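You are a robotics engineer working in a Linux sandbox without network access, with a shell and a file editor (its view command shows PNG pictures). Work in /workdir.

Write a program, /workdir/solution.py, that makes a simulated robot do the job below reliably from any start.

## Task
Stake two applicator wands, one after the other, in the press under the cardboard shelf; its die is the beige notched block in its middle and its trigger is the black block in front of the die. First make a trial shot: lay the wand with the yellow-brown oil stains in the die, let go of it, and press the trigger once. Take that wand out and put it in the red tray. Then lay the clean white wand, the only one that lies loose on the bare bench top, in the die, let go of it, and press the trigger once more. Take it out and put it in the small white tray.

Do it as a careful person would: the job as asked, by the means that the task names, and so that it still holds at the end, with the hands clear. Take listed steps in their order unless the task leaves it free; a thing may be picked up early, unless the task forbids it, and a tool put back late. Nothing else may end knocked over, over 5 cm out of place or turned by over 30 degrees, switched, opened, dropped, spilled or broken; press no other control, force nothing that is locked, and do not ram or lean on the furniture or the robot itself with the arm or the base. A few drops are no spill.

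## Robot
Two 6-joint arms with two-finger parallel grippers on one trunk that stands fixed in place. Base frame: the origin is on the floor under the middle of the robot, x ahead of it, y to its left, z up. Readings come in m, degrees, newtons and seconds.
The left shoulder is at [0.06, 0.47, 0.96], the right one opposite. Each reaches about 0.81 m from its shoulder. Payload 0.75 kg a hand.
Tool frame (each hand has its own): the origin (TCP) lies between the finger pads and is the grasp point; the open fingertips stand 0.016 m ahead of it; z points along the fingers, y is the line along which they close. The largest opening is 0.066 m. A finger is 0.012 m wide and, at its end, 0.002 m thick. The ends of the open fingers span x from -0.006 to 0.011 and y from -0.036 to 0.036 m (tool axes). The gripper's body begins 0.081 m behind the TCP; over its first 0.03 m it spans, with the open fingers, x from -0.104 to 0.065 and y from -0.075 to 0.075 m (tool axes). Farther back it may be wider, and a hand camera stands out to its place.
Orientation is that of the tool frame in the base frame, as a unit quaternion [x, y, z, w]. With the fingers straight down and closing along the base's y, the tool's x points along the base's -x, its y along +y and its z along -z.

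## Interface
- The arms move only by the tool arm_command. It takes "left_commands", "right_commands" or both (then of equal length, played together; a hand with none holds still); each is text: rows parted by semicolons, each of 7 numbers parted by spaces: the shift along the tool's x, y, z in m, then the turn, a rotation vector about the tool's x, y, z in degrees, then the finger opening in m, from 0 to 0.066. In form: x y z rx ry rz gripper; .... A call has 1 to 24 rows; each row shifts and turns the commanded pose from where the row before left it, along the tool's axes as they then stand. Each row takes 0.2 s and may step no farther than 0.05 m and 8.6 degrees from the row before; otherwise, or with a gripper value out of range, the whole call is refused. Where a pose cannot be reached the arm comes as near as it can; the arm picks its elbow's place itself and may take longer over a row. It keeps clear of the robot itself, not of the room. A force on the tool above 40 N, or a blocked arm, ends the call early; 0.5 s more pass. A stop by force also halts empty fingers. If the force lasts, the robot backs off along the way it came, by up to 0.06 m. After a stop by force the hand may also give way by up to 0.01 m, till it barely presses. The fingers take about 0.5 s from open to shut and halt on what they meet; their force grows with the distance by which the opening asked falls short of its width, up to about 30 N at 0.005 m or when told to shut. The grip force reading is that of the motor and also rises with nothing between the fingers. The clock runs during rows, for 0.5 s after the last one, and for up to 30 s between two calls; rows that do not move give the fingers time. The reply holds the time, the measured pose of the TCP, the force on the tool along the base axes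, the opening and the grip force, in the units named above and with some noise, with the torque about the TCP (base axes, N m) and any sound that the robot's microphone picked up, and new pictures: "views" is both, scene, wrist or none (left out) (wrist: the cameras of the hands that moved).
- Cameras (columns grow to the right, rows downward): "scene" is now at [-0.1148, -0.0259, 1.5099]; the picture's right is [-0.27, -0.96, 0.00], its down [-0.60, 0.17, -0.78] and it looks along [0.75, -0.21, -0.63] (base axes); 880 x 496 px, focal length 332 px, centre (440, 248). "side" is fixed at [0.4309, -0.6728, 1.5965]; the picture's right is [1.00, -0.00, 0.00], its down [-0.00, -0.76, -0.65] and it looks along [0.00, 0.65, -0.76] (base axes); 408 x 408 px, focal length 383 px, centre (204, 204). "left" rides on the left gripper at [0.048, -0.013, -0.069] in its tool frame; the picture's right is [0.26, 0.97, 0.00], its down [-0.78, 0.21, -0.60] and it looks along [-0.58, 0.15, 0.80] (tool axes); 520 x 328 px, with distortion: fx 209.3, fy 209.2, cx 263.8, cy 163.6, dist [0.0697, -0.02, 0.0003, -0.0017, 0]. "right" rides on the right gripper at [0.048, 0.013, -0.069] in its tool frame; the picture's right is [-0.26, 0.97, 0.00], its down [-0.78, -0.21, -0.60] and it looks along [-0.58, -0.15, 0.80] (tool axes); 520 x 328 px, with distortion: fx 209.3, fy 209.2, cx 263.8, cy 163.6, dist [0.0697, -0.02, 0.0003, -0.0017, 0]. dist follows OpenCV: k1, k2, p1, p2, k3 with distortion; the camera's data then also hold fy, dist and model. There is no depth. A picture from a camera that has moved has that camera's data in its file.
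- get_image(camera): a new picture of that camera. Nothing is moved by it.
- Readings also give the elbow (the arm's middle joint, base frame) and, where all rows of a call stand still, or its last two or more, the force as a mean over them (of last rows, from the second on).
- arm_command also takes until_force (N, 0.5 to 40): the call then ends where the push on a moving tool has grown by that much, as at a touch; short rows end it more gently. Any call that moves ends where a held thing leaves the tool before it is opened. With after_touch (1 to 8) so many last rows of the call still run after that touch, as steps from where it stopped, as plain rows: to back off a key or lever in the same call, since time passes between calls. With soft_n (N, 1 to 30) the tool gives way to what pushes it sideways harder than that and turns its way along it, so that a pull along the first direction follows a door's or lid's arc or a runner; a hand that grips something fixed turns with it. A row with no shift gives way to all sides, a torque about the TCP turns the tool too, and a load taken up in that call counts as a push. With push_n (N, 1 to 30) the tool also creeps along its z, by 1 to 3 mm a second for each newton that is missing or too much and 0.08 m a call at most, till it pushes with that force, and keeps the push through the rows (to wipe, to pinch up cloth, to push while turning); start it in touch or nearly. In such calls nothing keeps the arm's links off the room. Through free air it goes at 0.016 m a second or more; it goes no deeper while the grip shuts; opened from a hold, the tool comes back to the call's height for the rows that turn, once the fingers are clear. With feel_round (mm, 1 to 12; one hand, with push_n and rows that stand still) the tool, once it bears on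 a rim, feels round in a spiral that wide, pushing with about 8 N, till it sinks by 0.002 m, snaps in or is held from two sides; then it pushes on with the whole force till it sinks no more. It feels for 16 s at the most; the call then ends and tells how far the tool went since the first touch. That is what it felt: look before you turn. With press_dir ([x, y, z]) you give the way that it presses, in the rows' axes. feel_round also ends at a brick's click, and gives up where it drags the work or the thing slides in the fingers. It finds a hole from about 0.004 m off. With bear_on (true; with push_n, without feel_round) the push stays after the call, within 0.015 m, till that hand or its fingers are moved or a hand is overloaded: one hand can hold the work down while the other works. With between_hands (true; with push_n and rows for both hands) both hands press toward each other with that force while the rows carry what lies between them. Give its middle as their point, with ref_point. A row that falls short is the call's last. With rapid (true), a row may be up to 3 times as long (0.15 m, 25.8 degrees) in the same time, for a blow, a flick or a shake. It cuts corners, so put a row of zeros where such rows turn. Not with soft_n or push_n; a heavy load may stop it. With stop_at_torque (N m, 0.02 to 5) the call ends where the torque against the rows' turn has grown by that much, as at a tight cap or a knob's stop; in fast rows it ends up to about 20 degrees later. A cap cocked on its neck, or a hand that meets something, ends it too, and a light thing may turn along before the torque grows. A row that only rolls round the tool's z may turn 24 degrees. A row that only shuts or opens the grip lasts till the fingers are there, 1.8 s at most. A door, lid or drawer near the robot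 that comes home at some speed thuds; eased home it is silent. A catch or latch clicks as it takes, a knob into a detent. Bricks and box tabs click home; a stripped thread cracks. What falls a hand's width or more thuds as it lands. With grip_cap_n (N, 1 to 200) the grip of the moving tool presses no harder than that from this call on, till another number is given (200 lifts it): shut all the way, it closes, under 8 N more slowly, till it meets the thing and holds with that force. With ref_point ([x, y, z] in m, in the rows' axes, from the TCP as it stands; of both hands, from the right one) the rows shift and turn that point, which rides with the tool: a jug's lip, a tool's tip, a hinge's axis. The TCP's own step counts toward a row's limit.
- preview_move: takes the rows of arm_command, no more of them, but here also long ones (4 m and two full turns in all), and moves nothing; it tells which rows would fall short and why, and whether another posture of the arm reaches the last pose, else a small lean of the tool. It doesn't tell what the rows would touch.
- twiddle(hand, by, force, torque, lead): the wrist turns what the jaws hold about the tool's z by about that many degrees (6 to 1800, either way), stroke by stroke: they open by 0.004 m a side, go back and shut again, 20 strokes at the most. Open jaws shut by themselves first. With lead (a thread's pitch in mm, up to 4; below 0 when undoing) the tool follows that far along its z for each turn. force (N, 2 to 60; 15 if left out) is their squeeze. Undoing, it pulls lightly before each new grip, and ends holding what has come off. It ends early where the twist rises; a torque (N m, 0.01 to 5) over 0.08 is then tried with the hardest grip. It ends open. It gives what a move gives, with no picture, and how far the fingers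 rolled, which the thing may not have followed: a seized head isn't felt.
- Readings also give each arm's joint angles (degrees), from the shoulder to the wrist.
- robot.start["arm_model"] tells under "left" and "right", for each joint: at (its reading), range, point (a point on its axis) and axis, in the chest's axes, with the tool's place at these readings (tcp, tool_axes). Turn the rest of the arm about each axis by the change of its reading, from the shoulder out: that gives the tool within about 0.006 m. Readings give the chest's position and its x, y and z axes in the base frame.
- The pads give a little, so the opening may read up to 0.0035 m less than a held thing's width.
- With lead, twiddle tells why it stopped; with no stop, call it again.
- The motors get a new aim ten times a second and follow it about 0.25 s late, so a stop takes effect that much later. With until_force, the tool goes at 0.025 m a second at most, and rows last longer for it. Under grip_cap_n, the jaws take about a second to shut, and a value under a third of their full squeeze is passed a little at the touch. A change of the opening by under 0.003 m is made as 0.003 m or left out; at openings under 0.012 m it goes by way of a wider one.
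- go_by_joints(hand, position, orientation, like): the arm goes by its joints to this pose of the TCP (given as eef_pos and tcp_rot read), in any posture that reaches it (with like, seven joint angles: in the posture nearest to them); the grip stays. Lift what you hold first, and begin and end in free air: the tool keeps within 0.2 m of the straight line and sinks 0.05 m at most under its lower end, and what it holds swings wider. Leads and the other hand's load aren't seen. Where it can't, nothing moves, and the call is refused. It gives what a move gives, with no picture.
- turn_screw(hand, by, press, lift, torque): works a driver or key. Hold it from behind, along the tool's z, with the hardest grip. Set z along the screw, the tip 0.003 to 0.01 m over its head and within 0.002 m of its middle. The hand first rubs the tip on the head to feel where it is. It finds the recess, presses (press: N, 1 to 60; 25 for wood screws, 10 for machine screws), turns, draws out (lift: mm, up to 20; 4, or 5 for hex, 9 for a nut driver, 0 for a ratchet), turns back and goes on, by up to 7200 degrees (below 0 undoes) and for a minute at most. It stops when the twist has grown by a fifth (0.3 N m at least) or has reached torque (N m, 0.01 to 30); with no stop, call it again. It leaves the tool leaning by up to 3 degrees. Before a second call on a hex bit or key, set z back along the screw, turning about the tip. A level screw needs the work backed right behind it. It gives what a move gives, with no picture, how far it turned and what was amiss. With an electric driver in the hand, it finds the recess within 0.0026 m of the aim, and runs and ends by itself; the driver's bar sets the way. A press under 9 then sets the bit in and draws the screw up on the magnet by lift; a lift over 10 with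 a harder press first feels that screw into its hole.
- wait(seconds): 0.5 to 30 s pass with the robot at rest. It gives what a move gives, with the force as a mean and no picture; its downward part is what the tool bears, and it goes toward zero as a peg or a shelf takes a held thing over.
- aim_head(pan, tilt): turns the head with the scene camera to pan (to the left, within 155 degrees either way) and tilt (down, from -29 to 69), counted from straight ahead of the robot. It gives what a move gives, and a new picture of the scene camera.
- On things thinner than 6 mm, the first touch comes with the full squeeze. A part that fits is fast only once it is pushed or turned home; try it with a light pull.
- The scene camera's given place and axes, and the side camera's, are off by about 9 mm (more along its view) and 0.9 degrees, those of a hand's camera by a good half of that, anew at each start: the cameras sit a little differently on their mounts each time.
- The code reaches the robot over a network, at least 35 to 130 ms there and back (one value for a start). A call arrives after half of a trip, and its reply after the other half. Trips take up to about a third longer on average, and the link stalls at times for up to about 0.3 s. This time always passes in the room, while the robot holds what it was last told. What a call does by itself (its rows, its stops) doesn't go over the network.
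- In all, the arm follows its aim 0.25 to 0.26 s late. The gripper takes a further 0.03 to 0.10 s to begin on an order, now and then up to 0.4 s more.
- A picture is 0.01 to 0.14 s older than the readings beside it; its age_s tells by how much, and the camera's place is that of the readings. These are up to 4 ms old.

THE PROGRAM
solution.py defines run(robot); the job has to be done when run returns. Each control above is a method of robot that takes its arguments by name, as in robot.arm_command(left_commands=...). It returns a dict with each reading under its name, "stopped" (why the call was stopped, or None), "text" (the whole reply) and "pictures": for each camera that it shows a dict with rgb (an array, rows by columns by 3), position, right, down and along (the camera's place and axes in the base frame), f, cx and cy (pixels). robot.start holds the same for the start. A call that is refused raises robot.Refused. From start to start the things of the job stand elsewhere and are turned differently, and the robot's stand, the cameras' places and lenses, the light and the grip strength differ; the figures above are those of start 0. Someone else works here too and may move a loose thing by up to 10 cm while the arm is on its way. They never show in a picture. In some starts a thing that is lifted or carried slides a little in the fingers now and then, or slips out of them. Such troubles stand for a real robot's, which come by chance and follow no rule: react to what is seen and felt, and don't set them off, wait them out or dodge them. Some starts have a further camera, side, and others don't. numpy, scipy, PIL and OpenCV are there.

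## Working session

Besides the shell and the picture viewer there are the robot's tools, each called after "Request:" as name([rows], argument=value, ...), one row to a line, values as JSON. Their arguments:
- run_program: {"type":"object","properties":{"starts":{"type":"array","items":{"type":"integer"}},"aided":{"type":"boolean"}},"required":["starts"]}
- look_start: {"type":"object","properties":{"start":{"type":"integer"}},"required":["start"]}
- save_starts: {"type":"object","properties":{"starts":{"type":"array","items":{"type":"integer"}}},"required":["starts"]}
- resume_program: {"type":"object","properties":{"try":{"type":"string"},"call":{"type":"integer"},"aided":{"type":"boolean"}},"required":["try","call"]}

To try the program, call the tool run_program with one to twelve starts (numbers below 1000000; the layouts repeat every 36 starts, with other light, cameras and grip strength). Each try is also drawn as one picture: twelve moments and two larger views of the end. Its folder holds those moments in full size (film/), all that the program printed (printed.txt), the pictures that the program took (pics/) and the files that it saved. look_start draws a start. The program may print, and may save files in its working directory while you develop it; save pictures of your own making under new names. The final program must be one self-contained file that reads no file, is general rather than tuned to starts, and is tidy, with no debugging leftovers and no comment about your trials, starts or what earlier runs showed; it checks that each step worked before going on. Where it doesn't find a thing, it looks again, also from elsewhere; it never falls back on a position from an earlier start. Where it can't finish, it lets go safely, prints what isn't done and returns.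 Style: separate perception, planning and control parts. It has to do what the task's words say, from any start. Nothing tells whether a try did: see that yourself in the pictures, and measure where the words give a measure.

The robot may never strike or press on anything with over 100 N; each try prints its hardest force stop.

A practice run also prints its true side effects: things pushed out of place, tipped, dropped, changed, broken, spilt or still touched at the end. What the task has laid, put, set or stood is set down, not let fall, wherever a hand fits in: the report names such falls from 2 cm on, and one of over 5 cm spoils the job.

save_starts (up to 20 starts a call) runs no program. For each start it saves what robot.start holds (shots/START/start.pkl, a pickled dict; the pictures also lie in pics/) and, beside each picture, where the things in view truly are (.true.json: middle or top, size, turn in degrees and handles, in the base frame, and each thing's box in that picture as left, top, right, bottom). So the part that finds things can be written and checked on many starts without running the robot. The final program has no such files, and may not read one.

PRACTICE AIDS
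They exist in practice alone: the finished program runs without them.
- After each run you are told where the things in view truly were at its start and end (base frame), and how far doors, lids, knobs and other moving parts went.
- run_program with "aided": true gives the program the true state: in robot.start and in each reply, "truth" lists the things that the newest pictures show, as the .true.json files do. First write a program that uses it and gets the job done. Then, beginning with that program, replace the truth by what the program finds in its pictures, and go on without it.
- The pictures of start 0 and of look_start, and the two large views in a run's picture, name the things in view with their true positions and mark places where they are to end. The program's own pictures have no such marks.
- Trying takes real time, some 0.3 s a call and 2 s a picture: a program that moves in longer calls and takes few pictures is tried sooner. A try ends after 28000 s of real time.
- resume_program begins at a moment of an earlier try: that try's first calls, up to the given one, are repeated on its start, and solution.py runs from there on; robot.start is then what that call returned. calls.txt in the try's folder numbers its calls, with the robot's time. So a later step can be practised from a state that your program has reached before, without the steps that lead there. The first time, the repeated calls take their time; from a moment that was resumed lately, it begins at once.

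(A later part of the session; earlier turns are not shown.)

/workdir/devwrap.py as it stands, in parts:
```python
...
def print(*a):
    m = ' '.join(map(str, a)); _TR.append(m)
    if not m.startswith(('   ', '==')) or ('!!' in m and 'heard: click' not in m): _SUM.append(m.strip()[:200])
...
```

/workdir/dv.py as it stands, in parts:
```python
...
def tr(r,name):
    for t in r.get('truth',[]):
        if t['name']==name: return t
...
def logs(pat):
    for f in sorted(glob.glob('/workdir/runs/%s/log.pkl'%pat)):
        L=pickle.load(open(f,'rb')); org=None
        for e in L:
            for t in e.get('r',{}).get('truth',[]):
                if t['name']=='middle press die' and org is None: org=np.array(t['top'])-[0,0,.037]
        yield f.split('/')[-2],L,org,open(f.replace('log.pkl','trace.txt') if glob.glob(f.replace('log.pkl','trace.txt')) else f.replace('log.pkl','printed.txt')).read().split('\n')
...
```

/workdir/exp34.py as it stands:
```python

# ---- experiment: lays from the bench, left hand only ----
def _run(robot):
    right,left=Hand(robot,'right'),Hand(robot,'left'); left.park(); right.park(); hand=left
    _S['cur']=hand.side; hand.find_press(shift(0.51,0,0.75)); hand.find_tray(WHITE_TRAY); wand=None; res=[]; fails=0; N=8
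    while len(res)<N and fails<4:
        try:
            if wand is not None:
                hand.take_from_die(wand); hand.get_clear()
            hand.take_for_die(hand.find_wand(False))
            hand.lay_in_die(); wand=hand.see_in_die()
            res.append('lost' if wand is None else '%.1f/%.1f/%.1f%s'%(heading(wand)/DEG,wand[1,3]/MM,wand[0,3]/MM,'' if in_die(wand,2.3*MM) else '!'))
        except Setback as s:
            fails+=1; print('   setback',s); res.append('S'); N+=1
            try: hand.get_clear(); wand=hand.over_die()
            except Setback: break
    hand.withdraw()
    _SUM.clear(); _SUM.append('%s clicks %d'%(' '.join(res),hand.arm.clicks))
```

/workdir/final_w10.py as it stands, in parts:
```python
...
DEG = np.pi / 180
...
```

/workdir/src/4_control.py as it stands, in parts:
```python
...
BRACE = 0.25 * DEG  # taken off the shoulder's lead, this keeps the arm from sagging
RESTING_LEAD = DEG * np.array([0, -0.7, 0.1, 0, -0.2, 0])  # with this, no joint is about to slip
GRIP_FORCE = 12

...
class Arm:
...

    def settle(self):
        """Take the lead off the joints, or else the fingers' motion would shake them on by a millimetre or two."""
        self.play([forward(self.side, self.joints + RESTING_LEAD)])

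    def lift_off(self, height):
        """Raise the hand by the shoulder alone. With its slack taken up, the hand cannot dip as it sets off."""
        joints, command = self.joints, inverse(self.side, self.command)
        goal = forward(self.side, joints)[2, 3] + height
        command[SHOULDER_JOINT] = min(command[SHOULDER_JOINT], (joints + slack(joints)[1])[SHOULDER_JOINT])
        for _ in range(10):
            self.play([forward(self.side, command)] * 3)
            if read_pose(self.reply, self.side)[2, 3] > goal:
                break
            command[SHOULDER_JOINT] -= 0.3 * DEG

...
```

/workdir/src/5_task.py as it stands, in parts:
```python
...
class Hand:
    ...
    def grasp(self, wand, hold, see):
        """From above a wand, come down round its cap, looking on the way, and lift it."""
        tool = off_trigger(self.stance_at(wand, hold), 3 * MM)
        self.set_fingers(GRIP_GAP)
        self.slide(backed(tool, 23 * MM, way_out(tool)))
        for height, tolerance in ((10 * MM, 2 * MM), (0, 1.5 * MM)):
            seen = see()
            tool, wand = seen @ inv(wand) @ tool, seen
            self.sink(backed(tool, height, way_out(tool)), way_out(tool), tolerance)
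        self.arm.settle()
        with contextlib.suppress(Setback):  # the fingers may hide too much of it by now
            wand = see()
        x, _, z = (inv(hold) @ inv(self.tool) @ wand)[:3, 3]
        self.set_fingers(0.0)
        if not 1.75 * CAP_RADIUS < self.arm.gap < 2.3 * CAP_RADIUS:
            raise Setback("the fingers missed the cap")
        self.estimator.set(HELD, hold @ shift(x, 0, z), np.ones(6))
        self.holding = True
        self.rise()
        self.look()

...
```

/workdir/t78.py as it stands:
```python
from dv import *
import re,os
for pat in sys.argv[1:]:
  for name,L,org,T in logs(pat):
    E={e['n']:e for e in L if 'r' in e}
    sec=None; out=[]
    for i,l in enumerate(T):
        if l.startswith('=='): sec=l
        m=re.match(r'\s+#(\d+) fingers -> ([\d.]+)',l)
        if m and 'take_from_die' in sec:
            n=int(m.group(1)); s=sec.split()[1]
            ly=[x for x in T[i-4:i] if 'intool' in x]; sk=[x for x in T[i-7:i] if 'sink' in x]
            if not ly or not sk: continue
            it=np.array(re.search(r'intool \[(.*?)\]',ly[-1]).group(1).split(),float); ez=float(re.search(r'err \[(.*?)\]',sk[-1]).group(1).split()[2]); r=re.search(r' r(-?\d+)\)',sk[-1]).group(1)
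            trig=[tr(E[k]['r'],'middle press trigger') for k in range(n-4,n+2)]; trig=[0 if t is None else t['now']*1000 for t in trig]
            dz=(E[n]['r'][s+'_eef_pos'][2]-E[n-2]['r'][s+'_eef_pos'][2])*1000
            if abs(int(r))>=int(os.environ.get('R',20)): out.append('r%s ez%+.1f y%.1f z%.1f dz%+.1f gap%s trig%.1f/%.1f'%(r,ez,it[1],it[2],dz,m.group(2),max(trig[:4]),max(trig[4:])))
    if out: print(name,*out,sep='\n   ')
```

```bash
cd /workdir && cp -r src src_bak_w12a && python - <<'E'
import re
p='src/4_control.py'; s=open(p).read()
s=s.replace("RESTING_LEAD = DEG * np.array([0, -0.7, 0.1, 0, -0.2, 0])  # with this, no joint is about to slip\n","")
i=s.index("    def settle(self):"); j=s.index("    def lift_off")
s=s[:i]+s[j:]
open(p,'w').write(s)
p='src/5_task.py'; s=open(p).read()
s=s.replace("        self.arm.settle()\n","")
open(p,'w').write(s)
E
grep -n "settle" src/* devwrap.py; diff src_bak_w10/3_planning.py src/3_planning.py; ./mk.sh dev exp34.py
```

```text
9,10c9,11
< JOINT_RANGE = DEG * np.array([[-170, -85, 17, -170, 12, -171], [170, 78, 150, 170, 122, 171]])
< EASY_ELBOW = 36 * DEG  # a straighter arm moves jerkily and misreads forces
---
> JOINT_RANGE = DEG * np.array([[-170, -85, 17, -170, 12, -171], [170, 80, 150, 170, 122, 171]])
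> EASY_ELBOW = 36 * DEG       # a straighter arm moves jerkily and misreads forces
> FIELD_OF_VIEW = (1.1, 0.72)  # of a hand camera: half the width and height, for each unit of distance
16a18
> GUIDING_GAP = 20 * MM                                # at which they keep a cap from rolling off
66,67c68,69
< def in_die(wand, behind=12 * MM):
<     """Whether a wand lies in the notch, at most that far behind the back stop."""
---
> def in_die(wand, behind=12 * MM, askew=7 * DEG):
>     """Whether a wand lies in the notch, at most that far behind the back stop and that much askew."""
69c71
<             and abs(heading(wand)) < 7 * DEG and abs(dip_of(wand)) < 3 * DEG)
---
>             and abs(heading(wand)) < askew and abs(dip_of(wand)) < 3 * DEG)
109c111
<     return backed(tool, np.clip(gap - room, 0, 4 * MM))
---
>     return backed(tool, np.clip(gap - room, 0, 3.3 * MM))
164,166c166,171
<         """The stance for taking a wand: with as much room as can be had, if it lies beside the die."""
<         rooms = (-6,) if wand[2, 3] > TRIGGER[5] else (2, 0, -3, -6)
<         tools = (self.stance(wand, hold, room * MM) for room in rooms)
---
>         """The stance for taking a wand: with the most room, or on the die squarer if that eases the reach."""
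>         if wand[2, 3] > TRIGGER[5]:
>             skew = np.clip(heading(wand), -5 * DEG, 5 * DEG)
>             tools = (self.stance(wand @ frame(rot_z(-share * skew)), hold, -6 * MM) for share in (0, 0.5, 1))
>             return self.easiest(tool for tool in tools if tool is not None)
>         tools = (self.stance(wand, hold, room * MM) for room in (2, 0, -3, -6))
183c188,191
<         """The tool's pose for letting a wand go in the die."""
---
>         """The tool's pose for letting a wand go in the die.
> 
>         The cap slides out along the fingers, so the hand is swung round the notch till their ends are in line with it.
>         """
185c193,197
<         return None if tool is None else off_trigger(tool, 6.5 * MM)
---
>         if tool is None:
>             return None
>         notch = shift(DIE[0, :2].mean())
>         x, y, _ = transform(inv(notch) @ tool, (FINGER_SPAN[0], 0, FINGER_END))
>         return off_trigger(notch @ frame(rot_z(-np.arctan(y / x))) @ inv(notch) @ tool, 5.5 * MM)
231a244,246
>         def crowding(wand):
>             return np.interp(spare_in(tray, place, wand) / MM, (5, 10, 13, 20), (40, 22, 7, 0))
> 
234c249
<                 (0, 10, 20, -10, -20), range(0, 360, 10), (-46, -40, -32, -24, -12), (0, -8, 8, -16, 16, -24, 24)):
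---
>                 (0, 5, 10, 20, -10, -20), range(0, 360, 10), (-46, -40, -32, -26, -20, -12), range(-24, 25, 8)):
237,241c252,254
<             spare = spare_in(tray, place, wand)
<             if spare > 5 * MM:
<                 cost = (max(0.4 * dip, -2 * dip) + 3 * abs(heading(wand))
<                         + np.interp(spare / MM, (5, 8, 20), (40, 12, 0)))
<                 options += [(cost + 0.2 * abs(roll) + lift ** 2 / 9, wand, roll, lift)
---
>             if spare_in(tray, place, wand) > 5 * MM:
>                 cost = max(0.4 * dip, -2 * dip) + 3 * abs(heading(wand)) + crowding(wand)
>                 options += [(cost + 0.2 * abs(roll) + 2.5 * lift, wand, roll, lift)
248c261,267
<             cost += 10 * (self.outward * self.estimator.joints(tool)[5] < 0)  # the wrist must unwind
---
>             if tool[2, 2] > -0.5:
>                 continue
>             passing_rim = backed(wand, tray.level - TRAY_FLOOR - lift * MM, way_back(tool))
>             cost += max(crowding(passing_rim) - crowding(wand), 0)
>             joints = self.estimator.joints(tool)
>             cost += max(EASY_ELBOW - joints[2], 0) / DEG
>             cost += 10 * (self.outward * joints[5] < 0)  # the wrist must unwind
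250c269
<             room = self.room_to_work(tool, least * MM, (way_back(tool),)) if least < 5 and tool[2, 2] < -0.5 else -1
---
>             room = self.room_to_work(tool, least * MM, (way_back(tool),)) if least < 5 else -1
254a274,278
>     def sees(self, tool, wand):
>         """Whether the camera would have a wand's cap and half of its stem in its picture."""
>         points = transform(inv(tool @ self.estimator.pose(MOUNT)) @ wand, WAND_SKIN[WAND_SKIN[:, 0] < WAND_TIP / 2])
>         return bool((np.abs(points[:, :2]) < points[:, 2:] * FIELD_OF_VIEW).all())
> 
256c280
<         """Two free poses over this stance that are rolled to either side round the wand."""
---
>         """Two free poses over this stance that are rolled to either side round the wand, and see it."""
258,259c282,284
<             for angle, height in itertools.product((16, 12, 8, 4, 0), HOVER * np.array([1, 1.3, 1.7])):
<                 stand = wand @ frame(rot_x(sign * angle * DEG)) @ inv(wand) @ backed(tool, height, way_out(tool))
---
>             for angle, height, way in itertools.product(
>                     (16, 12, 8, 4, 0), HOVER * np.array([1, 1.3, 1.7]), (way_out(tool), way_back(tool))):
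>                 stand = wand @ frame(rot_x(sign * angle * DEG)) @ inv(wand) @ backed(tool, height, way)
261c286
<                         and self.hand_room(stand, WIDE_OPEN) > 6 * MM):
---
>                         and self.sees(stand, wand) and self.hand_room(stand, WIDE_OPEN) > 6 * MM):
1687 solution.py
```

```bash
cd /workdir && sed -i 's/np.clip(gap - room, 0, 3.3 \* MM)/np.clip(gap - room, 0, 4 * MM)/' src/3_planning.py && ./mk.sh dev exp34.py
```

```text
1687 solution.py
```

Request:
run_program(starts=[60025,60043,60023], aided=true)

```text
start 60025: the program ran to its end; ended at 919 s after 535 calls; force stops 0; side effects: none; picture: runs/044_start60025/film.png
truly, at the start (base frame, m): oil-stained wand middle [0.515, -0.397, 0.759], turned 0.0 degrees; middle press die top [0.535, -0.093, 0.787], turned -90.0 degrees; middle press trigger middle [0.524, -0.105, 0.785], slid to -0.0 (shut 0.0, open 0.003); reject tray middle [0.627, -0.394, 0.767], turned -1.0 degrees; applicator wand middle [0.545, 0.216, 0.759], turned -71.0 degrees; weighing tray middle [0.65, 0.285, 0.76], turned 0.0 degrees; staking pin middle [0.561, -0.172, 0.796], slid to -0.0 (shut 0.0, open 0.006); flocked tip middle [0.511, 0.205, 0.759], turned -71.0 degrees; masking tape roll middle [0.654, 0.158, 0.803], turned -20.0 degrees; square bottle cap middle [0.535, 0.327, 0.763], turned -42.0 degrees; wide tape roll middle [0.653, 0.156, 0.772], turned -70.0 degrees; wand stem middle [0.746, 0.069, 0.905], turned 128.0 degrees; wand stem middle [0.746, -0.048, 0.905], turned 146.0 degrees; wand stem middle [0.758, 0.019, 0.905], turned 118.0 degrees; wand stem middle [0.744, 0.045, 0.905], turned -72.0 degrees; wand stem middle [0.771, -0.049, 0.905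], turned 178.0 degrees
truly, at the end (base frame, m): oil-stained wand middle [0.515, -0.397, 0.759], turned 0.0 degrees; middle press die top [0.535, -0.093, 0.787], turned -90.0 degrees; middle press trigger middle [0.524, -0.105, 0.785], slid to -0.0 (shut 0.0, open 0.003); reject tray middle [0.627, -0.394, 0.767], turned -1.0 degrees; applicator wand middle [0.537, -0.095, 0.796], turned -86.0 degrees; weighing tray middle [0.663, 0.257, 0.76], turned 0.0 degrees; square bottle cap middle [0.535, 0.327, 0.763], turned -42.0 degrees; masking tape roll middle [0.654, 0.158, 0.803], turned -20.0 degrees; wide tape roll middle [0.653, 0.156, 0.772], turned -70.0 degrees; staking pin middle [0.561, -0.039, 0.796], slid to -0.0 (shut 0.0, open 0.006); wand stem middle [0.746, 0.069, 0.905], turned 128.0 degrees; fan head middle [0.592, 0.522, 0.878], turned to -0.0 degrees (shut 0.0, open 45.0); fan rotor middle [0.592, 0.528, 0.88], turned to 0.0 degrees (shut 0.0, open 360.0); flocked tip middle [0.571, -0.093, 0.796], turned -87.0 degrees; wand stem middle [0.744, 0.045, 0.905], turned -72.0 degrees; tissue pack middle [0.667, 0.402, 0.767], turned -8.0 degrees
truly, parts that move: middle press trigger slides from 0 (shut) to 3 (open) mm: -0 at the start, -0 to 0.7 on the way, -0 at the end; staking pin slides from 0 (shut) to 6 (open) mm: -0 at the start, -0 to -0 on the way, -0 at the end; fan head turns from 0 (shut) to 45 (open) degrees: -0 at the start, -0 to -0 on the way, -0 at the end; fan rotor turns from 0 (shut) to 360 (open) degrees: 0 at the start, 0 to 0 on the way, 0 at the end; fan switch slides from 0 (shut) to 12 (open) mm: 0 at the start, 0 to 0 on the way, 0 at the end
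3.0/-3.3/-14.3 -0.9/0.1/-15.1 -1.2/0.6/-15.0 4.3/-4.4/-13.9 4.6/-4.1/-15.1 4.3/-4.1/-14.8 3.8/-3.8/-15.2 3.6/-3.6/-14.1 clicks 1 | calls 535 cpu 109

start 60043: the program ran to its end; ended at 974 s after 579 calls; force stops 0; side effects: none; picture: runs/044_start60043/film.png
truly, at the start (base frame, m): oil-stained wand middle [0.515, -0.397, 0.759], turned 0.0 degrees; middle press die top [0.535, -0.093, 0.787], turned -90.0 degrees; middle press trigger middle [0.524, -0.105, 0.785], slid to -0.0 (shut 0.0, open 0.003); reject tray middle [0.644, -0.401, 0.767], turned 146.0 degrees; applicator wand middle [0.545, 0.216, 0.759], turned -71.0 degrees; weighing tray middle [0.65, 0.285, 0.76], turned 0.0 degrees; staking pin middle [0.561, -0.172, 0.796], slid to -0.0 (shut 0.0, open 0.006); flocked tip middle [0.511, 0.205, 0.759], turned -71.0 degrees; masking tape roll middle [0.654, 0.158, 0.803], turned -20.0 degrees; square bottle cap middle [0.535, 0.327, 0.763], turned -42.0 degrees; wide tape roll middle [0.653, 0.156, 0.772], turned -70.0 degrees; wand stem middle [0.746, 0.069, 0.905], turned 128.0 degrees; wand stem middle [0.746, -0.048, 0.905], turned 146.0 degrees; wand stem middle [0.758, 0.019, 0.905], turned 118.0 degrees; wand stem middle [0.744, 0.045, 0.905], turned -72.0 degrees
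truly, at the end (base frame, m): oil-stained wand middle [0.515, -0.397, 0.759], turned 0.0 degrees; middle press die top [0.535, -0.093, 0.787], turned -90.0 degrees; middle press trigger middle [0.524, -0.105, 0.785], slid to -0.0 (shut 0.0, open 0.003); reject tray middle [0.644, -0.401, 0.767], turned 146.0 degrees; applicator wand middle [0.537, -0.093, 0.796], turned -89.0 degrees; weighing tray middle [0.65, 0.285, 0.76], turned 0.0 degrees; square bottle cap middle [0.535, 0.327, 0.763], turned -42.0 degrees; masking tape roll middle [0.654, 0.158, 0.803], turned -20.0 degrees; wide tape roll middle [0.653, 0.156, 0.772], turned -70.0 degrees; staking pin middle [0.561, -0.039, 0.796], slid to -0.0 (shut 0.0, open 0.006); wand stem middle [0.746, 0.069, 0.905], turned 128.0 degrees; fan head middle [0.592, 0.522, 0.878], turned to -0.0 degrees (shut 0.0, open 45.0); fan rotor middle [0.592, 0.528, 0.88], turned to 0.0 degrees (shut 0.0, open 360.0); flocked tip middle [0.571, -0.092, 0.796], turned -90.0 degrees; wand stem middle [0.744, 0.045, 0.905], turned -72.0 degrees; tissue pack middle [0.667, 0.402, 0.767], turned -8.0 degrees
truly, parts that move: middle press trigger slides from 0 (shut) to 3 (open) mm: -0 at the start, -0 to 1.7 on the way, -0 at the end; staking pin slides from 0 (shut) to 6 (open) mm: -0 at the start, -0 to 5.4 on the way, -0 at the end; fan head turns from 0 (shut) to 45 (open) degrees: -0 at the start, -0 to -0 on the way, -0 at the end; fan rotor turns from 0 (shut) to 360 (open) degrees: 0 at the start, 0 to 0 on the way, 0 at the end; fan switch slides from 0 (shut) to 12 (open) mm: 0 at the start, 0 to 0 on the way, 0 at the end
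-2.3/1.4/-15.0 3.3/-3.7/-16.0 -0.8/-0.7/-14.4 2.5/-2.4/-13.7 -4.4/2.1/-14.6 3.3/-3.6/-15.4 -0.3/-0.2/-13.7 0.1/-0.7/-14.2 clicks 1 | calls 579 cpu 115

start 60023: the program ran to its end; ended at 874 s after 515 calls; force stops 0; side effects: none; picture: runs/044_start60023/film.png
truly, at the start (base frame, m): oil-stained wand middle [0.515, -0.397, 0.759], turned 0.0 degrees; middle press die top [0.535, -0.093, 0.787], turned -90.0 degrees; middle press trigger middle [0.524, -0.105, 0.785], slid to -0.0 (shut 0.0, open 0.003); reject tray middle [0.612, -0.439, 0.767], turned 84.0 degrees; applicator wand middle [0.545, 0.216, 0.759], turned -71.0 degrees; weighing tray middle [0.65, 0.285, 0.76], turned 0.0 degrees; flocked tip middle [0.511, 0.205, 0.759], turned -71.0 degrees; staking pin middle [0.561, -0.039, 0.796], slid to -0.0 (shut 0.0, open 0.006); masking tape roll middle [0.654, 0.158, 0.803], turned -20.0 degrees; square bottle cap middle [0.535, 0.327, 0.763], turned -42.0 degrees; wide tape roll middle [0.653, 0.156, 0.772], turned -70.0 degrees; staking pin middle [0.561, -0.172, 0.796], slid to -0.0 (shut 0.0, open 0.006); wand stem middle [0.746, 0.069, 0.905], turned 128.0 degrees; wand stem middle [0.758, 0.019, 0.905], turned 118.0 degrees; wand stem middle [0.744, 0.045, 0.905], turned -72.0 degrees; wand stem middle [0.746, -0.048, 0.905], turned 146.0 degrees
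truly, at the end (base frame, m): oil-stained wand middle [0.515, -0.397, 0.759], turned 0.0 degrees; middle press die top [0.535, -0.093, 0.787], turned -90.0 degrees; middle press trigger middle [0.524, -0.105, 0.785], slid to -0.0 (shut 0.0, open 0.003); reject tray middle [0.612, -0.439, 0.767], turned 84.0 degrees; applicator wand middle [0.537, -0.095, 0.796], turned 95.0 degrees; weighing tray middle [0.65, 0.285, 0.76], turned 0.0 degrees; square bottle cap middle [0.535, 0.327, 0.763], turned -42.0 degrees; masking tape roll middle [0.654, 0.158, 0.803], turned -20.0 degrees; wide tape roll middle [0.653, 0.156, 0.772], turned -70.0 degrees; staking pin middle [0.561, -0.039, 0.796], slid to -0.0 (shut 0.0, open 0.006); flocked tip middle [0.515, -0.432, 0.759], turned 0.0 degrees; wand stem middle [0.746, 0.069, 0.905], turned 128.0 degrees; fan head middle [0.592, 0.522, 0.878], turned to -0.0 degrees (shut 0.0, open 45.0); fan rotor middle [0.592, 0.528, 0.88], turned to 0.0 degrees (shut 0.0, open 360.0); flocked tip middle [0.571, -0.092, 0.796], turned 95.0 degrees; wand stem middle [0.744, 0.045, 0.905], turned -72.0 degrees
truly, parts that move: middle press trigger slides from 0 (shut) to 3 (open) mm: -0 at the start, -0 to 1 on the way, -0 at the end; staking pin slides from 0 (shut) to 6 (open) mm: -0 at the start, -0 to -0 on the way, -0 at the end; fan head turns from 0 (shut) to 45 (open) degrees: -0 at the start, -0 to -0 on the way, -0 at the end; fan rotor turns from 0 (shut) to 360 (open) degrees: 0 at the start, 0 to 0 on the way, 0 at the end; fan switch slides from 0 (shut) to 12 (open) mm: 0 at the start, 0 to 0 on the way, 0 at the end
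-1.2/0.1/-14.6 0.2/-0.4/-14.5 1.0/-1.1/-14.1 4.0/-3.9/-14.2 1.9/-3.1/-14.2 -0.3/-0.3/-14.2 2.4/-2.7/-14.0 5.3/-4.8/-13.8 clicks 0 | calls 515 cpu 120
```

```bash
cd /workdir && cat dv.py; grep -n -i "click\|heard" runs/044_start60025/trace.txt runs/044_start60043/trace.txt | head; python - <<'E'
from dv import *
for name,L,org,T in logs('044*'):
    for e in L:
        if 'r' in e and 'heard' in e['r'].get('text',''):
            print(name,e['n'],[l for l in e['r']['text'].splitlines() if 'heard' in l])
E
```

```text
import pickle, json, glob, time, sys
exec(''.join(open(f).read() for f in sorted(glob.glob('/workdir/src/[1-5]_*.py'))))
np.set_printoptions(precision=3, suppress=True, linewidth=170)
def draw(view,Qs,s=2,box=None,g=1.,text=''):
    im=cv2.resize((255*(view.rgb[:,:,::-1]/255.)**g).astype(np.uint8),None,fx=s,fy=s,interpolation=cv2.INTER_CUBIC)
    for Q,col in zip(Qs,[(0,0,255),(0,200,0),(255,100,0),(255,0,255),(0,200,255)]*3):
        for u in Q: cv2.circle(im,tuple(np.rint(((u+.5)*s-.5)*8).astype(int).tolist()),6,col,-1,cv2.LINE_AA,3)
    if box is not None: x,y,w,h=box; x=max(0,min(x,520-w)); y=max(0,min(y,328-h)); im=im[int(y*s):int(y*s)+int(h*s),int(x*s):int(x*s)+int(w*s)].copy()
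    cv2.putText(im,text,(3,14),0,0.45,(0,0,0),3); cv2.putText(im,text,(3,14),0,0.45,(0,255,255),1)
    return im
def sheet(ims,cols,out='/workdir/tmp/m1.png'):
    h=max(i.shape[0] for i in ims); w=max(i.shape[1] for i in ims)
    ims=[cv2.copyMakeBorder(i,0,h-i.shape[0],0,w-i.shape[1],0) for i in ims]
    while len(ims)%cols: ims.append(np.zeros_like(ims[0]))
    cv2.imwrite(out,np.vstack([np.hstack(ims[i:i+cols]) for i in range(0,len(ims),cols)]))
def tr(r,name):
    for t in r.get('truth',[]):
        if t['name']==name: return t
def true_start(s,name):
    for f in glob.glob('/workdir/shots/%d/pics/*.true.json'%(s%36)):
        for t in json.load(open(f))['things']:
            if t['name']==name: return t
U6=np.array([1000]*3+[180/np.pi]*3)
def dataset():
    for o in pickle.load(open('/workdir/tmp/set.pkl','rb')):
        if o['k']==0: est=Estimator(o['side'],o['st'])
        est.keep(Fit(*o['after'])); v=View(o['r'],o['side']); v.cover(v.fingers,est.seen(v,MOUNT)); yield o,est,v
def true_wand(s,side,org):
    w=true_start(s,'oil-stained wand' if side=='right' else 'applicator wand'); H=(w['yaw']-90)*DEG
    return frame(rot_z(H),np.array(w['centre'])-.017*np.array([np.cos(H),np.sin(H),0])-org)
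def logs(pat):
    for f in sorted(glob.glob('/workdir/runs/%s/log.pkl'%pat)):
        L=pickle.load(open(f,'rb')); org=None
        for e in L:
            for t in e.get('r',{}).get('truth',[]):
                if t['name']=='middle press die' and org is None: org=np.array(t['top'])-[0,0,.037]
        yield f.split('/')[-2],L,org,open(f.replace('log.pkl','trace.txt') if glob.glob(f.replace('log.pkl','trace.txt')) else f.replace('log.pkl','printed.txt')).read().split('\n')
def moment(L,n):
    """estimator and view just after take_in of picture n"""
    e=[e for e in L if e['n']==n and 'r' in e][0]; side=[k for k in e['r']['pictures'] if k in('left','right')][0]; v=View(e['r'],side)
    est=Estimator(side,L[0]['r']); now=[t for t in L if t['name']=='track' and t['side']==side and t['n']==n]
    later=[t for t in now if t['block'] not in (MOUNT,HELD) and 'before' in t]
    ts=[t for t in L if t['name']=='track' and t['side']==side and t['ok'] and (t['n']<n or t['n']==n and t['block'] in(MOUNT,HELD))]
    est.keep(Fit(*(later[0]['before'] if later else ts[-1]['fit']))); est.last_joints=v.joints
    v.cover(v.fingers,est.seen(v,MOUNT))
    if any(t['holding'] for t in now): v.cover(WAND,est.seen(v,HELD))
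    return est,v,e['r']
def wand_truth(r,side,org):
    t=tr(r,'oil-stained wand' if side=='right' else 'applicator wand')
    return None if t is None else (np.array(t['centre'])-org,t['yaw']-90,t['tilt']-90)
def pics_after(T,key):
    """numbers of pictures within each section of the trace that begins with key"""
    import re; out=[]; cur=None
    for l in T:
        if l.startswith('=='): 
            cur=[] if key in l else None
            if cur is not None: out.append(cur)
        elif cur is not None:
            m=re.match(r'\s+#(\d+) (lying|tray|held|press)',l)
            if m and int(m.group(1)) not in cur: cur.append(int(m.group(1)))
    return out
runs/044_start60025/trace.txt:111:   #96 !! None heard: click
runs/044_start60043/trace.txt:348:   #300 !! None heard: click
044_start60025 96 ['heard: click']
044_start60043 300 ['heard: click']
```

```bash
cd /workdir && R=10 python t78.py "044*"
```

```text
044_start60023
   r-30 ez+0.1 y-2.5 z14.9 dz-0.3 gap17.1 trig-0.0/0.6
   r-30 ez+0.5 y-2.8 z15.5 dz-0.1 gap17.1 trig-0.0/-0.0
   r-30 ez+0.3 y-2.2 z15.3 dz+0.1 gap17.1 trig-0.0/-0.0
   r-30 ez+0.3 y-3.5 z15.4 dz+0.1 gap17.7 trig-0.0/-0.0
   r-30 ez-1.0 y-1.0 z14.8 dz-1.4 gap17.1 trig-0.0/1.0
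   r-30 ez+0.6 y-2.0 z16.5 dz+0.0 gap16.8 trig-0.0/0.1
   r-30 ez-0.3 y-2.5 z14.8 dz+0.1 gap17.4 trig-0.0/-0.0
044_start60025
   r-30 ez+0.2 y-2.1 z15.3 dz-0.9 gap17.2 trig-0.0/0.1
   r-30 ez+0.8 y-2.8 z15.5 dz-1.3 gap17.4 trig-0.0/-0.0
   r-30 ez-0.6 y-1.9 z15.1 dz-0.4 gap17.2 trig-0.0/0.4
   r-30 ez+0.7 y-2.8 z16.4 dz-0.9 gap17.4 trig-0.0/-0.0
   r-30 ez-0.3 y-1.7 z15.6 dz-1.3 gap17.2 trig-0.0/0.7
   r-30 ez-1.2 y-2.6 z14.8 dz-0.7 gap17.8 trig-0.0/0.0
   r-30 ez-0.5 y-1.2 z15.3 dz+0.3 gap17.4 trig-0.0/-0.0
044_start60043
   r-30 ez+0.7 y-2.0 z15.4 dz+0.7 gap17.0 trig-0.0/-0.0
   r-30 ez-0.4 y-0.9 z15.7 dz-0.6 gap17.0 trig-0.0/0.6
   r-30 ez+0.1 y-2.2 z14.9 dz+0.7 gap17.0 trig-0.0/0.2
   r-30 ez-0.7 y-1.3 z15.5 dz-1.4 gap17.4 trig-0.0/1.7
   r-30 ez-1.3 y-1.0 z13.6 dz+0.1 gap17.4 trig-0.0/-0.0
   r-30 ez+0.4 y-1.0 z15.7 dz+0.1 gap17.0 trig-0.0/-0.0
   r-30 ez+1.2 y-3.0 z15.7 dz+0.2 gap15.9 trig-0.0/0.7
```

```bash
cd /workdir && sed -n 92,125p runs/044_start60025/trace.txt | cut -c1-220; echo; sed -n 330,356p runs/044_start60043/trace.txt | cut -c1-220; python - <<'E'
from dv import *
for name,L,org,T in logs('044*60025'):
    for e in L:
        if 'r' in e and 93<=e['n']<=99:
            print(e['n'],e['name'],e.get('kw',{}) if 0 else '', e['r']['text'][:700].replace('\n',' | '))
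            for k in('middle press trigger','applicator wand','weighing tray'):
                print('    ',tr(e['r'],k))
E
```

```text
   #82 slide(1) ([-23.9  32.6 104.4] y1 p34 r-29) err [-0.5 -1.8  4.4] rot 0.2 e43
   #84 press q0.69 tool ([-24.6  31.7 108.5] y2 p33 r-29)
   #84 lying q0.80 ([-14.3  -3.3  45.9] h3.0 d0.1) true [ 1 -2 46] err [ 1.2 -0.5 -0.1] tilt 90 intool [-31.9  -0.1  65.1]
== left take_from_die #84
   #86 slide(1) ([-22.9  14.5  80.8] y-0 p35 r-30) err [-0.9 -1.2  2.9] rot 0.1 e37
   #87 press q0.69 tool ([-24.2  12.8  83.9] y-0 p35 r-30)
   #87 lying q0.80 ([-14.4  -3.3  45.9] h2.9 d0.1) true [ 1 -2 46] err [ 1.1 -0.4 -0.1] tilt 90 intool [-15.5  -5.2  39.1]
   #88 creep ask [  1.2  -3.  -11.5] got [  1.2  -3.6 -13. ]
   #89 creep ask [ 0.1 -2.  -2.8] got [ 0.6 -1.5 -2. ]
   #90 creep ask [-0.5 -0.7 -1.1] got [-1.3 -0.9 -1.7]
   #90 sink(3) ([-22.9   7.1  67.7] y0 p35 r-30) err [-0.7 -0.2 -0.6] rot 0.7 e32
   #91 press q0.67 tool ([-23.4   6.5  67.5] y0 p35 r-29)
   #91 lying q0.81 ([-14.4  -3.2  45.9] h2.9 d0.1) true [ 1 -2 46] err [ 1.1 -0.3 -0.1] tilt 90 intool [-6.  -2.1 24.5]
   #92 creep ask [ 0.5 -3.6 -7.2] got [ 0.1 -4.2 -7.9]
   #93 creep ask [ 0.4 -0.9 -1.9] got [ 0.4 -0.6 -1.7]
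   #93 sink(2) ([-22.9   1.4  57.8] y0 p35 r-30) err [-0.   0.4  0.2] rot 0.8 e28
   #94 press q0.64 tool ([-22.7   1.3  58.2] y0 p35 r-29)
   #94 lying q0.81 ([-14.4  -3.1  46. ] h2.9 d0.0) true [ 1 -2 46] err [ 1.1 -0.3 -0. ] tilt 90 intool [-0.5 -2.1 15.3]
   #95 fingers -> 17.2 force 9.4
   #96 !! None heard: click
   #98 lift_off(3) got [-0.6  0.1  4. ] e29
   #99 slide(1) ([-22.5   1.2 102.2] y0 p34 r-29) err [-0.9  0.3  2.7] rot 0.3 e28
   #100 held q0.91 ([-13.9  -5.3  94. ] h2.4 d1.7) true [ 2 -2 95] err [ 0.6 -2.6 -1.4] tilt 88 intool [ 0.3 -0.1 15.8]
== left get_clear #100
== left put_down #100
   #101 travel(1) ([-34.2 270.3  69.3] y-2 p35 r-0) err [-0.  -1.4  3.6] rot 0.6 e89
   #102 slide(1) ([-34.2 270.3  39.3] y-2 p35 r-0) err [ 0.2 -0.6  3.7] rot 0.5 e89
   #103 creep ask [ -0.2   0.6 -13.1] got [ -1.2   1.1 -13. ]
   #104 creep ask [ 1.  -0.5 -4.5] got [ 1.6 -1.  -4.6]
   #105 creep ask [-0.7  0.5 -1.1] got [-0.2  0.  -0.3]
   #105 sink(3) ([-34.2 270.3  24.3] y-2 p35 r-0) err [ 0.5 -0.5  0.8] rot 0.7 e89
== left release #105
   #108 lift_off(1) got [ 0.6 -0.6  3.3] e89
   #109 slide(1) ([-34.8 270.5  67.6] y-3 p35 r-0) err [-2.7 -0.1  2. ] rot 0.5 e90

   #286 lying q0.80 ([-13.7  -2.4  46. ] h2.5 d0.1) true [ 2 -1 46] err [ 0.8 -0.7 -0.1] tilt 90 intool [-30.4  -0.1  62.9]
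== left take_from_die #286
   #288 slide(1) ([-22.3  15.4  80.8] y-0 p35 r-30) err [ 1.  -0.3  0.2] rot 0.2 e39
   #289 press q0.68 tool ([-20.9  15.2  81.5] y-0 p35 r-30)
   #289 lying q0.82 ([-13.8  -2.4  45.9] h2.4 d0.2) true [ 2 -1 46] err [ 0.7 -0.7 -0.2] tilt 90 intool [-17.   -2.6  36.5]
   #290 creep ask [-1.4 -5.  -9.8] got [ -0.5  -6.  -10.1]
   #291 creep ask [-0.9 -0.9 -3.1] got [-1.4 -0.9 -2.3]
   #292 creep ask [ 0.5 -0.3 -1.3] got [ 1.   0.4 -0.8]
   #292 sink(3) ([-22.3   8.   67.7] y0 p35 r-30) err [0.5 0.7 0.5] rot 0.8 e34
   #293 press q0.70 tool ([-21.5   8.6  68.3] y0 p34 r-29)
   #293 lying q0.82 ([-13.8  -2.3  45.9] h2.4 d0.2) true [ 2 -1 46] err [ 0.7 -0.6 -0.2] tilt 90 intool [-7.7 -1.4 24.9]
   #294 creep ask [-0.7 -4.7 -7.7] got [ 0.3 -3.1 -8.3]
   #295 creep ask [-1.  -3.2 -2.2] got [ 0.2 -4.4 -0.1]
   #296 creep ask [-1.2  1.2 -2.1] got [-2.5  1.2 -2.9]
   #296 sink(3) ([-22.3   2.2  57.7] y0 p35 r-30) err [-1.2  0.  -0.7] rot 1.6 e30
   #297 press q0.66 tool ([-23.5   2.   57.2] y1 p34 r-29)
   #297 lying q0.81 ([-13.7  -2.5  45.9] h2.6 d0.2) true [ 2 -1 46] err [ 0.7 -0.7 -0.2] tilt 90 intool [ 1.4 -1.3 15.5]
   #298 fingers -> 17.4 force 9.1
   #300 !! None heard: click
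   #302 lift_off(4) got [ 0.2 -0.1  3. ] e30
   #303 slide(1) ([-23.2   2.2 100.8] y1 p34 r-28) err [ 0.4 -3.5  4.8] rot 0.5 e27
   #304 held q0.95 ([-13.6  -6.5  97.4] h-0.4 d0.6) true [ 2 -6 97] err [ 0.9 -0.6  0.3] tilt 89 intool [ 0.9  0.1 15.2]
== left get_clear #304
== left put_down #304
   #305 travel(1) ([-34.5 270.   68.4] y0 p35 r0) err [ 0.7 -3.1  2.6] rot 0.7 e88
   #306 slide(1) ([-34.5 270.   38.4] y0 p35 r0) err [ 0.6 -0.3  0.9] rot 0.5 e88
   #307 creep ask [ -0.6   0.3 -11.3] got [  1.    1.7 -10.1]
93 arm_command  time: 179.8 | left_eef_pos: [0.5048, -0.0995, 0.8096] | left_tcp_rot: [0.915, 0.103, 0.296, 0.256] | left_contact_force: [-16.0, 26.6, 5.5] | left_wrist_torque: [-0.25, -0.23, -0.19] | left_opening: 0.0271 | left_grip_force: 0.0 | left_joint angles: [56.2, 65.9, 0.0, 39.6, -28.6, 34.0, -92.9] | left_elbow: [0.2259, 0.222, 1.0282] | right_eef_pos: [0.2957, -0.4016, 1.0864] | right_tcp_rot: [-0.002, 1.0, 0.009, 0.012] | right_contact_force: [0.4, 0.2, -0.6] | right_wrist_torque: [-0.02, -0.03, -0.05] | right_opening: 0.066 | right_grip_force: 0.2 | right_joint angles: [15.7, -22.3, 0.0, 107.3, 0.6, 93.4, 15.4] | right_elbow: [0.0029, -0.4859, 1.26] | left joints allow a turn about the tool's z of: [80.0, -270.0] | chest position
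     {'name': 'middle press trigger', 'centre': [0.524, -0.105, 0.785], 'moves': 'slides', 'axis': [0.0, 0.0, -1.0], 'now': -0.0, 'shut_open': [0.0, 0.003]}
     {'name': 'applicator wand', 'centre': [0.536, -0.095, 0.796], 'size': [0.018, 0.018, 0.054], 'yaw': -87.0, 'tilt': 90, 'foot_top_z': [0.784, 0.807]}
     {'name': 'weighing tray', 'centre': [0.663, 0.257, 0.76], 'size': [0.125, 0.08, 0.02], 'yaw': 0.0, 'tilt': 0, 'foot_top_z': [0.75, 0.77]}
94 arm_command  time: 180.7 | left_eef_pos: [0.5048, -0.0997, 0.8097] | left_tcp_rot: [0.915, 0.103, 0.296, 0.256] | left_contact_force: [-14.6, 25.0, 4.9] | left_mean force: [-15.31, 25.84, 4.85] | left_wrist_torque: [-0.27, -0.21, -0.19] | left_opening: 0.0271 | left_grip_force: 0.1 | left_joint angles: [56.2, 65.9, 0.0, 39.5, -28.6, 34.0, -92.9] | left_elbow: [0.2259, 0.222, 1.0282] | right_eef_pos: [0.2957, -0.4016, 1.0864] | right_tcp_rot: [-0.002, 1.0, 0.009, 0.012] | right_contact_force: [-0.3, 0.3, 0.5] | right_mean force: [-0.22, -0.31, -0.13] | right_wrist_torque: [0.0, 0.02, 0.01] | right_opening: 0.066 | right_grip_force: 0.0 | right_joint angles: [15.7, -22.3, 0.0, 107.3, 0.6, 93.4, 15.4] | right_elbow: [0.0029, -0.4859, 1.26] | le
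     {'name': 'middle press trigger', 'centre': [0.524, -0.105, 0.785], 'moves': 'slides', 'axis': [0.0, 0.0, -1.0], 'now': -0.0, 'shut_open': [0.0, 0.003]}
     {'name': 'applicator wand', 'centre': [0.536, -0.095, 0.796], 'size': [0.018, 0.018, 0.054], 'yaw': -87.0, 'tilt': 90, 'foot_top_z': [0.784, 0.807]}
     {'name': 'weighing tray', 'centre': [0.663, 0.257, 0.76], 'size': [0.125, 0.08, 0.02], 'yaw': 0.0, 'tilt': 0, 'foot_top_z': [0.75, 0.77]}
95 arm_command  time: 183.3 | left_eef_pos: [0.505, -0.0998, 0.8087] | left_tcp_rot: [0.915, 0.103, 0.295, 0.256] | left_contact_force: [0.9, -3.4, 3.1] | left_mean force: [-6.48, 10.31, 4.16] | left_wrist_torque: [0.37, 0.19, 0.3] | left_opening: 0.0172 | left_grip_force: 9.4 | left_joint angles: [56.2, 66.0, 0.0, 39.4, -28.5, 33.9, -93.0] | left_elbow: [0.2262, 0.2222, 1.027] | right_eef_pos: [0.2957, -0.4015, 1.0864] | right_tcp_rot: [-0.002, 1.0, 0.009, 0.012] | right_contact_force: [0.1, -0.1, -0.9] | right_mean force: [0.22, -0.02, 0.09] | right_wrist_torque: [-0.01, -0.01, 0.0] | right_opening: 0.066 | right_grip_force: 0.1 | right_joint angles: [15.7, -22.3, 0.0, 107.3, 0.6, 93.4, 15.4] | right_elbow: [0.0029, -0.4859, 1.26] | left join
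     {'name': 'middle press trigger', 'centre': [0.524, -0.105, 0.785], 'moves': 'slides', 'axis': [0.0, 0.0, -1.0], 'now': 0.0001, 'shut_open': [0.0, 0.003]}
     {'name': 'applicator wand', 'centre': [0.537, -0.096, 0.796], 'size': [0.018, 0.018, 0.054], 'yaw': -82.0, 'tilt': 89, 'foot_top_z': [0.784, 0.808]}
     {'name': 'weighing tray', 'centre': [0.663, 0.257, 0.76], 'size': [0.125, 0.08, 0.02], 'yaw': 0.0, 'tilt': 0, 'foot_top_z': [0.75, 0.77]}
96 arm_command  time: 184.5 | left_eef_pos: [0.5044, -0.0996, 0.8089] | left_tcp_rot: [0.915, 0.105, 0.292, 0.259] | left_contact_force: [16.1, -26.6, -9.0] | left_mean force: [16.34, -26.8, -8.87] | left_wrist_torque: [-0.06, -0.08, -0.04] | left_opening: 0.0169 | left_grip_force: 9.6 | left_joint angles: [56.2, 65.7, 0.0, 40.1, -28.3, 33.4, -92.7] | left_elbow: [0.2261, 0.2219, 1.0291] | right_eef_pos: [0.2957, -0.4016, 1.0864] | right_tcp_rot: [-0.002, 1.0, 0.009, 0.012] | right_contact_force: [-0.8, -0.6, -0.4] | right_mean force: [0.25, 0.36, 0.13] | right_wrist_torque: [-0.01, 0.02, -0.01] | right_opening: 0.066 | right_grip_force: 0.0 | right_joint angles: [15.7, -22.3, 0.0, 107.3, 0.6, 93.4, 15.4] | right_elbow: [0.0029, -0.4859, 1.26
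     {'name': 'middle press trigger', 'centre': [0.524, -0.105, 0.785], 'moves': 'slides', 'axis': [0.0, 0.0, -1.0], 'now': 0.0001, 'shut_open': [0.0, 0.003]}
     {'name': 'applicator wand', 'centre': [0.537, -0.096, 0.797], 'size': [0.018, 0.018, 0.054], 'yaw': -80.0, 'tilt': 88, 'foot_top_z': [0.784, 0.81]}
     {'name': 'weighing tray', 'centre': [0.663, 0.257, 0.76], 'size': [0.125, 0.08, 0.02], 'yaw': 0.0, 'tilt': 0, 'foot_top_z': [0.75, 0.77]}
97 arm_command  time: 185.7 | left_eef_pos: [0.5043, -0.0993, 0.8096] | left_tcp_rot: [0.915, 0.103, 0.292, 0.259] | left_contact_force: [8.9, -13.2, -8.2] | left_mean force: [11.81, -19.53, -9.21] | left_wrist_torque: [-0.24, 0.0, -0.1] | left_opening: 0.0169 | left_grip_force: 10.0 | left_joint angles: [56.1, 65.6, 0.0, 40.1, -28.0, 33.5, -93.2] | left_elbow: [0.2259, 0.223, 1.03] | right_eef_pos: [0.2957, -0.4016, 1.0864] | right_tcp_rot: [-0.002, 1.0, 0.009, 0.012] | right_contact_force: [-0.9, 0.8, 0.1] | right_mean force: [0.39, -0.28, 0.05] | right_wrist_torque: [0.02, 0.01, -0.03] | right_opening: 0.066 | right_grip_force: 0.1 | right_joint angles: [15.7, -22.3, 0.0, 107.3, 0.6, 93.4, 15.4] | right_elbow: [0.0029, -0.4859, 1.26] | left 
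     {'name': 'middle press trigger', 'centre': [0.524, -0.105, 0.785], 'moves': 'slides', 'axis': [0.0, 0.0, -1.0], 'now': -0.0, 'shut_open': [0.0, 0.003]}
     {'name': 'applicator wand', 'centre': [0.537, -0.095, 0.798], 'size': [0.018, 0.018, 0.054], 'yaw': -80.0, 'tilt': 88, 'foot_top_z': [0.785, 0.811]}
     {'name': 'weighing tray', 'centre': [0.663, 0.257, 0.76], 'size': [0.125, 0.08, 0.02], 'yaw': 0.0, 'tilt': 0, 'foot_top_z': [0.75, 0.77]}
98 arm_command  time: 186.9 | left_eef_pos: [0.5044, -0.0996, 0.8127] | left_tcp_rot: [0.915, 0.103, 0.293, 0.258] | left_contact_force: [6.1, -7.6, -9.2] | left_mean force: [5.0, -8.13, -9.5] | left_wrist_torque: [-0.3, -0.17, -0.17] | left_opening: 0.0169 | left_grip_force: 9.9 | left_joint angles: [56.2, 65.3, 0.0, 40.1, -28.0, 33.8, -93.3] | left_elbow: [0.226, 0.223, 1.031] | right_eef_pos: [0.2957, -0.4016, 1.0864] | right_tcp_rot: [-0.002, 1.0, 0.009, 0.012] | right_contact_force: [0.1, -0.5, 0.3] | right_mean force: [0.18, -0.1, -0.03] | right_wrist_torque: [0.02, -0.01, -0.01] | right_opening: 0.066 | right_grip_force: 0.1 | right_joint angles: [15.7, -22.3, 0.0, 107.3, 0.6, 93.4, 15.4] | right_elbow: [0.0029, -0.4859, 1.26] | left joi
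     {'name': 'middle press trigger', 'centre': [0.524, -0.105, 0.785], 'moves': 'slides', 'axis': [0.0, 0.0, -1.0], 'now': -0.0, 'shut_open': [0.0, 0.003]}
     {'name': 'applicator wand', 'centre': [0.537, -0.095, 0.801], 'size': [0.018, 0.018, 0.054], 'yaw': -80.0, 'tilt': 88, 'foot_top_z': [0.788, 0.814]}
     {'name': 'weighing tray', 'centre': [0.663, 0.257, 0.76], 'size': [0.125, 0.08, 0.02], 'yaw': 0.0, 'tilt': 0, 'foot_top_z': [0.75, 0.77]}
99 arm_command  time: 188.8 | left_eef_pos: [0.5046, -0.0988, 0.8565] | left_tcp_rot: [0.914, 0.106, 0.296, 0.257] | left_contact_force: [-0.6, 1.7, -8.5] | left_wrist_torque: [-0.27, -0.2, -0.17] | left_opening: 0.0169 | left_grip_force: 9.3 | left_joint angles: [56.3, 61.4, 0.0, 39.4, -26.0, 38.0, -95.9] | left_elbow: [0.2222, 0.227, 1.0509] | right_eef_pos: [0.2957, -0.4016, 1.0864] | right_tcp_rot: [-0.002, 1.0, 0.009, 0.012] | right_contact_force: [-0.2, -0.4, -0.2] | right_wrist_torque: [0.0, -0.05, -0.02] | right_opening: 0.066 | right_grip_force: 0.1 | right_joint angles: [15.7, -22.3, 0.0, 107.3, 0.6, 93.4, 15.4] | right_elbow: [0.0029, -0.4859, 1.26] | left joints allow a turn about the tool's z of: [80.0, -270.0] | chest position: 
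     {'name': 'middle press trigger', 'centre': [0.524, -0.105, 0.785], 'moves': 'slides', 'axis': [0.0, 0.0, -1.0], 'now': -0.0, 'shut_open': [0.0, 0.003]}
     {'name': 'applicator wand', 'centre': [0.537, -0.095, 0.844], 'size': [0.018, 0.018, 0.054], 'yaw': -79.0, 'tilt': 88, 'foot_top_z': [0.831, 0.857]}
     {'name': 'weighing tray', 'centre': [0.663, 0.257, 0.76], 'size': [0.125, 0.08, 0.02], 'yaw': 0.0, 'tilt': 0, 'foot_top_z': [0.75, 0.77]}
```

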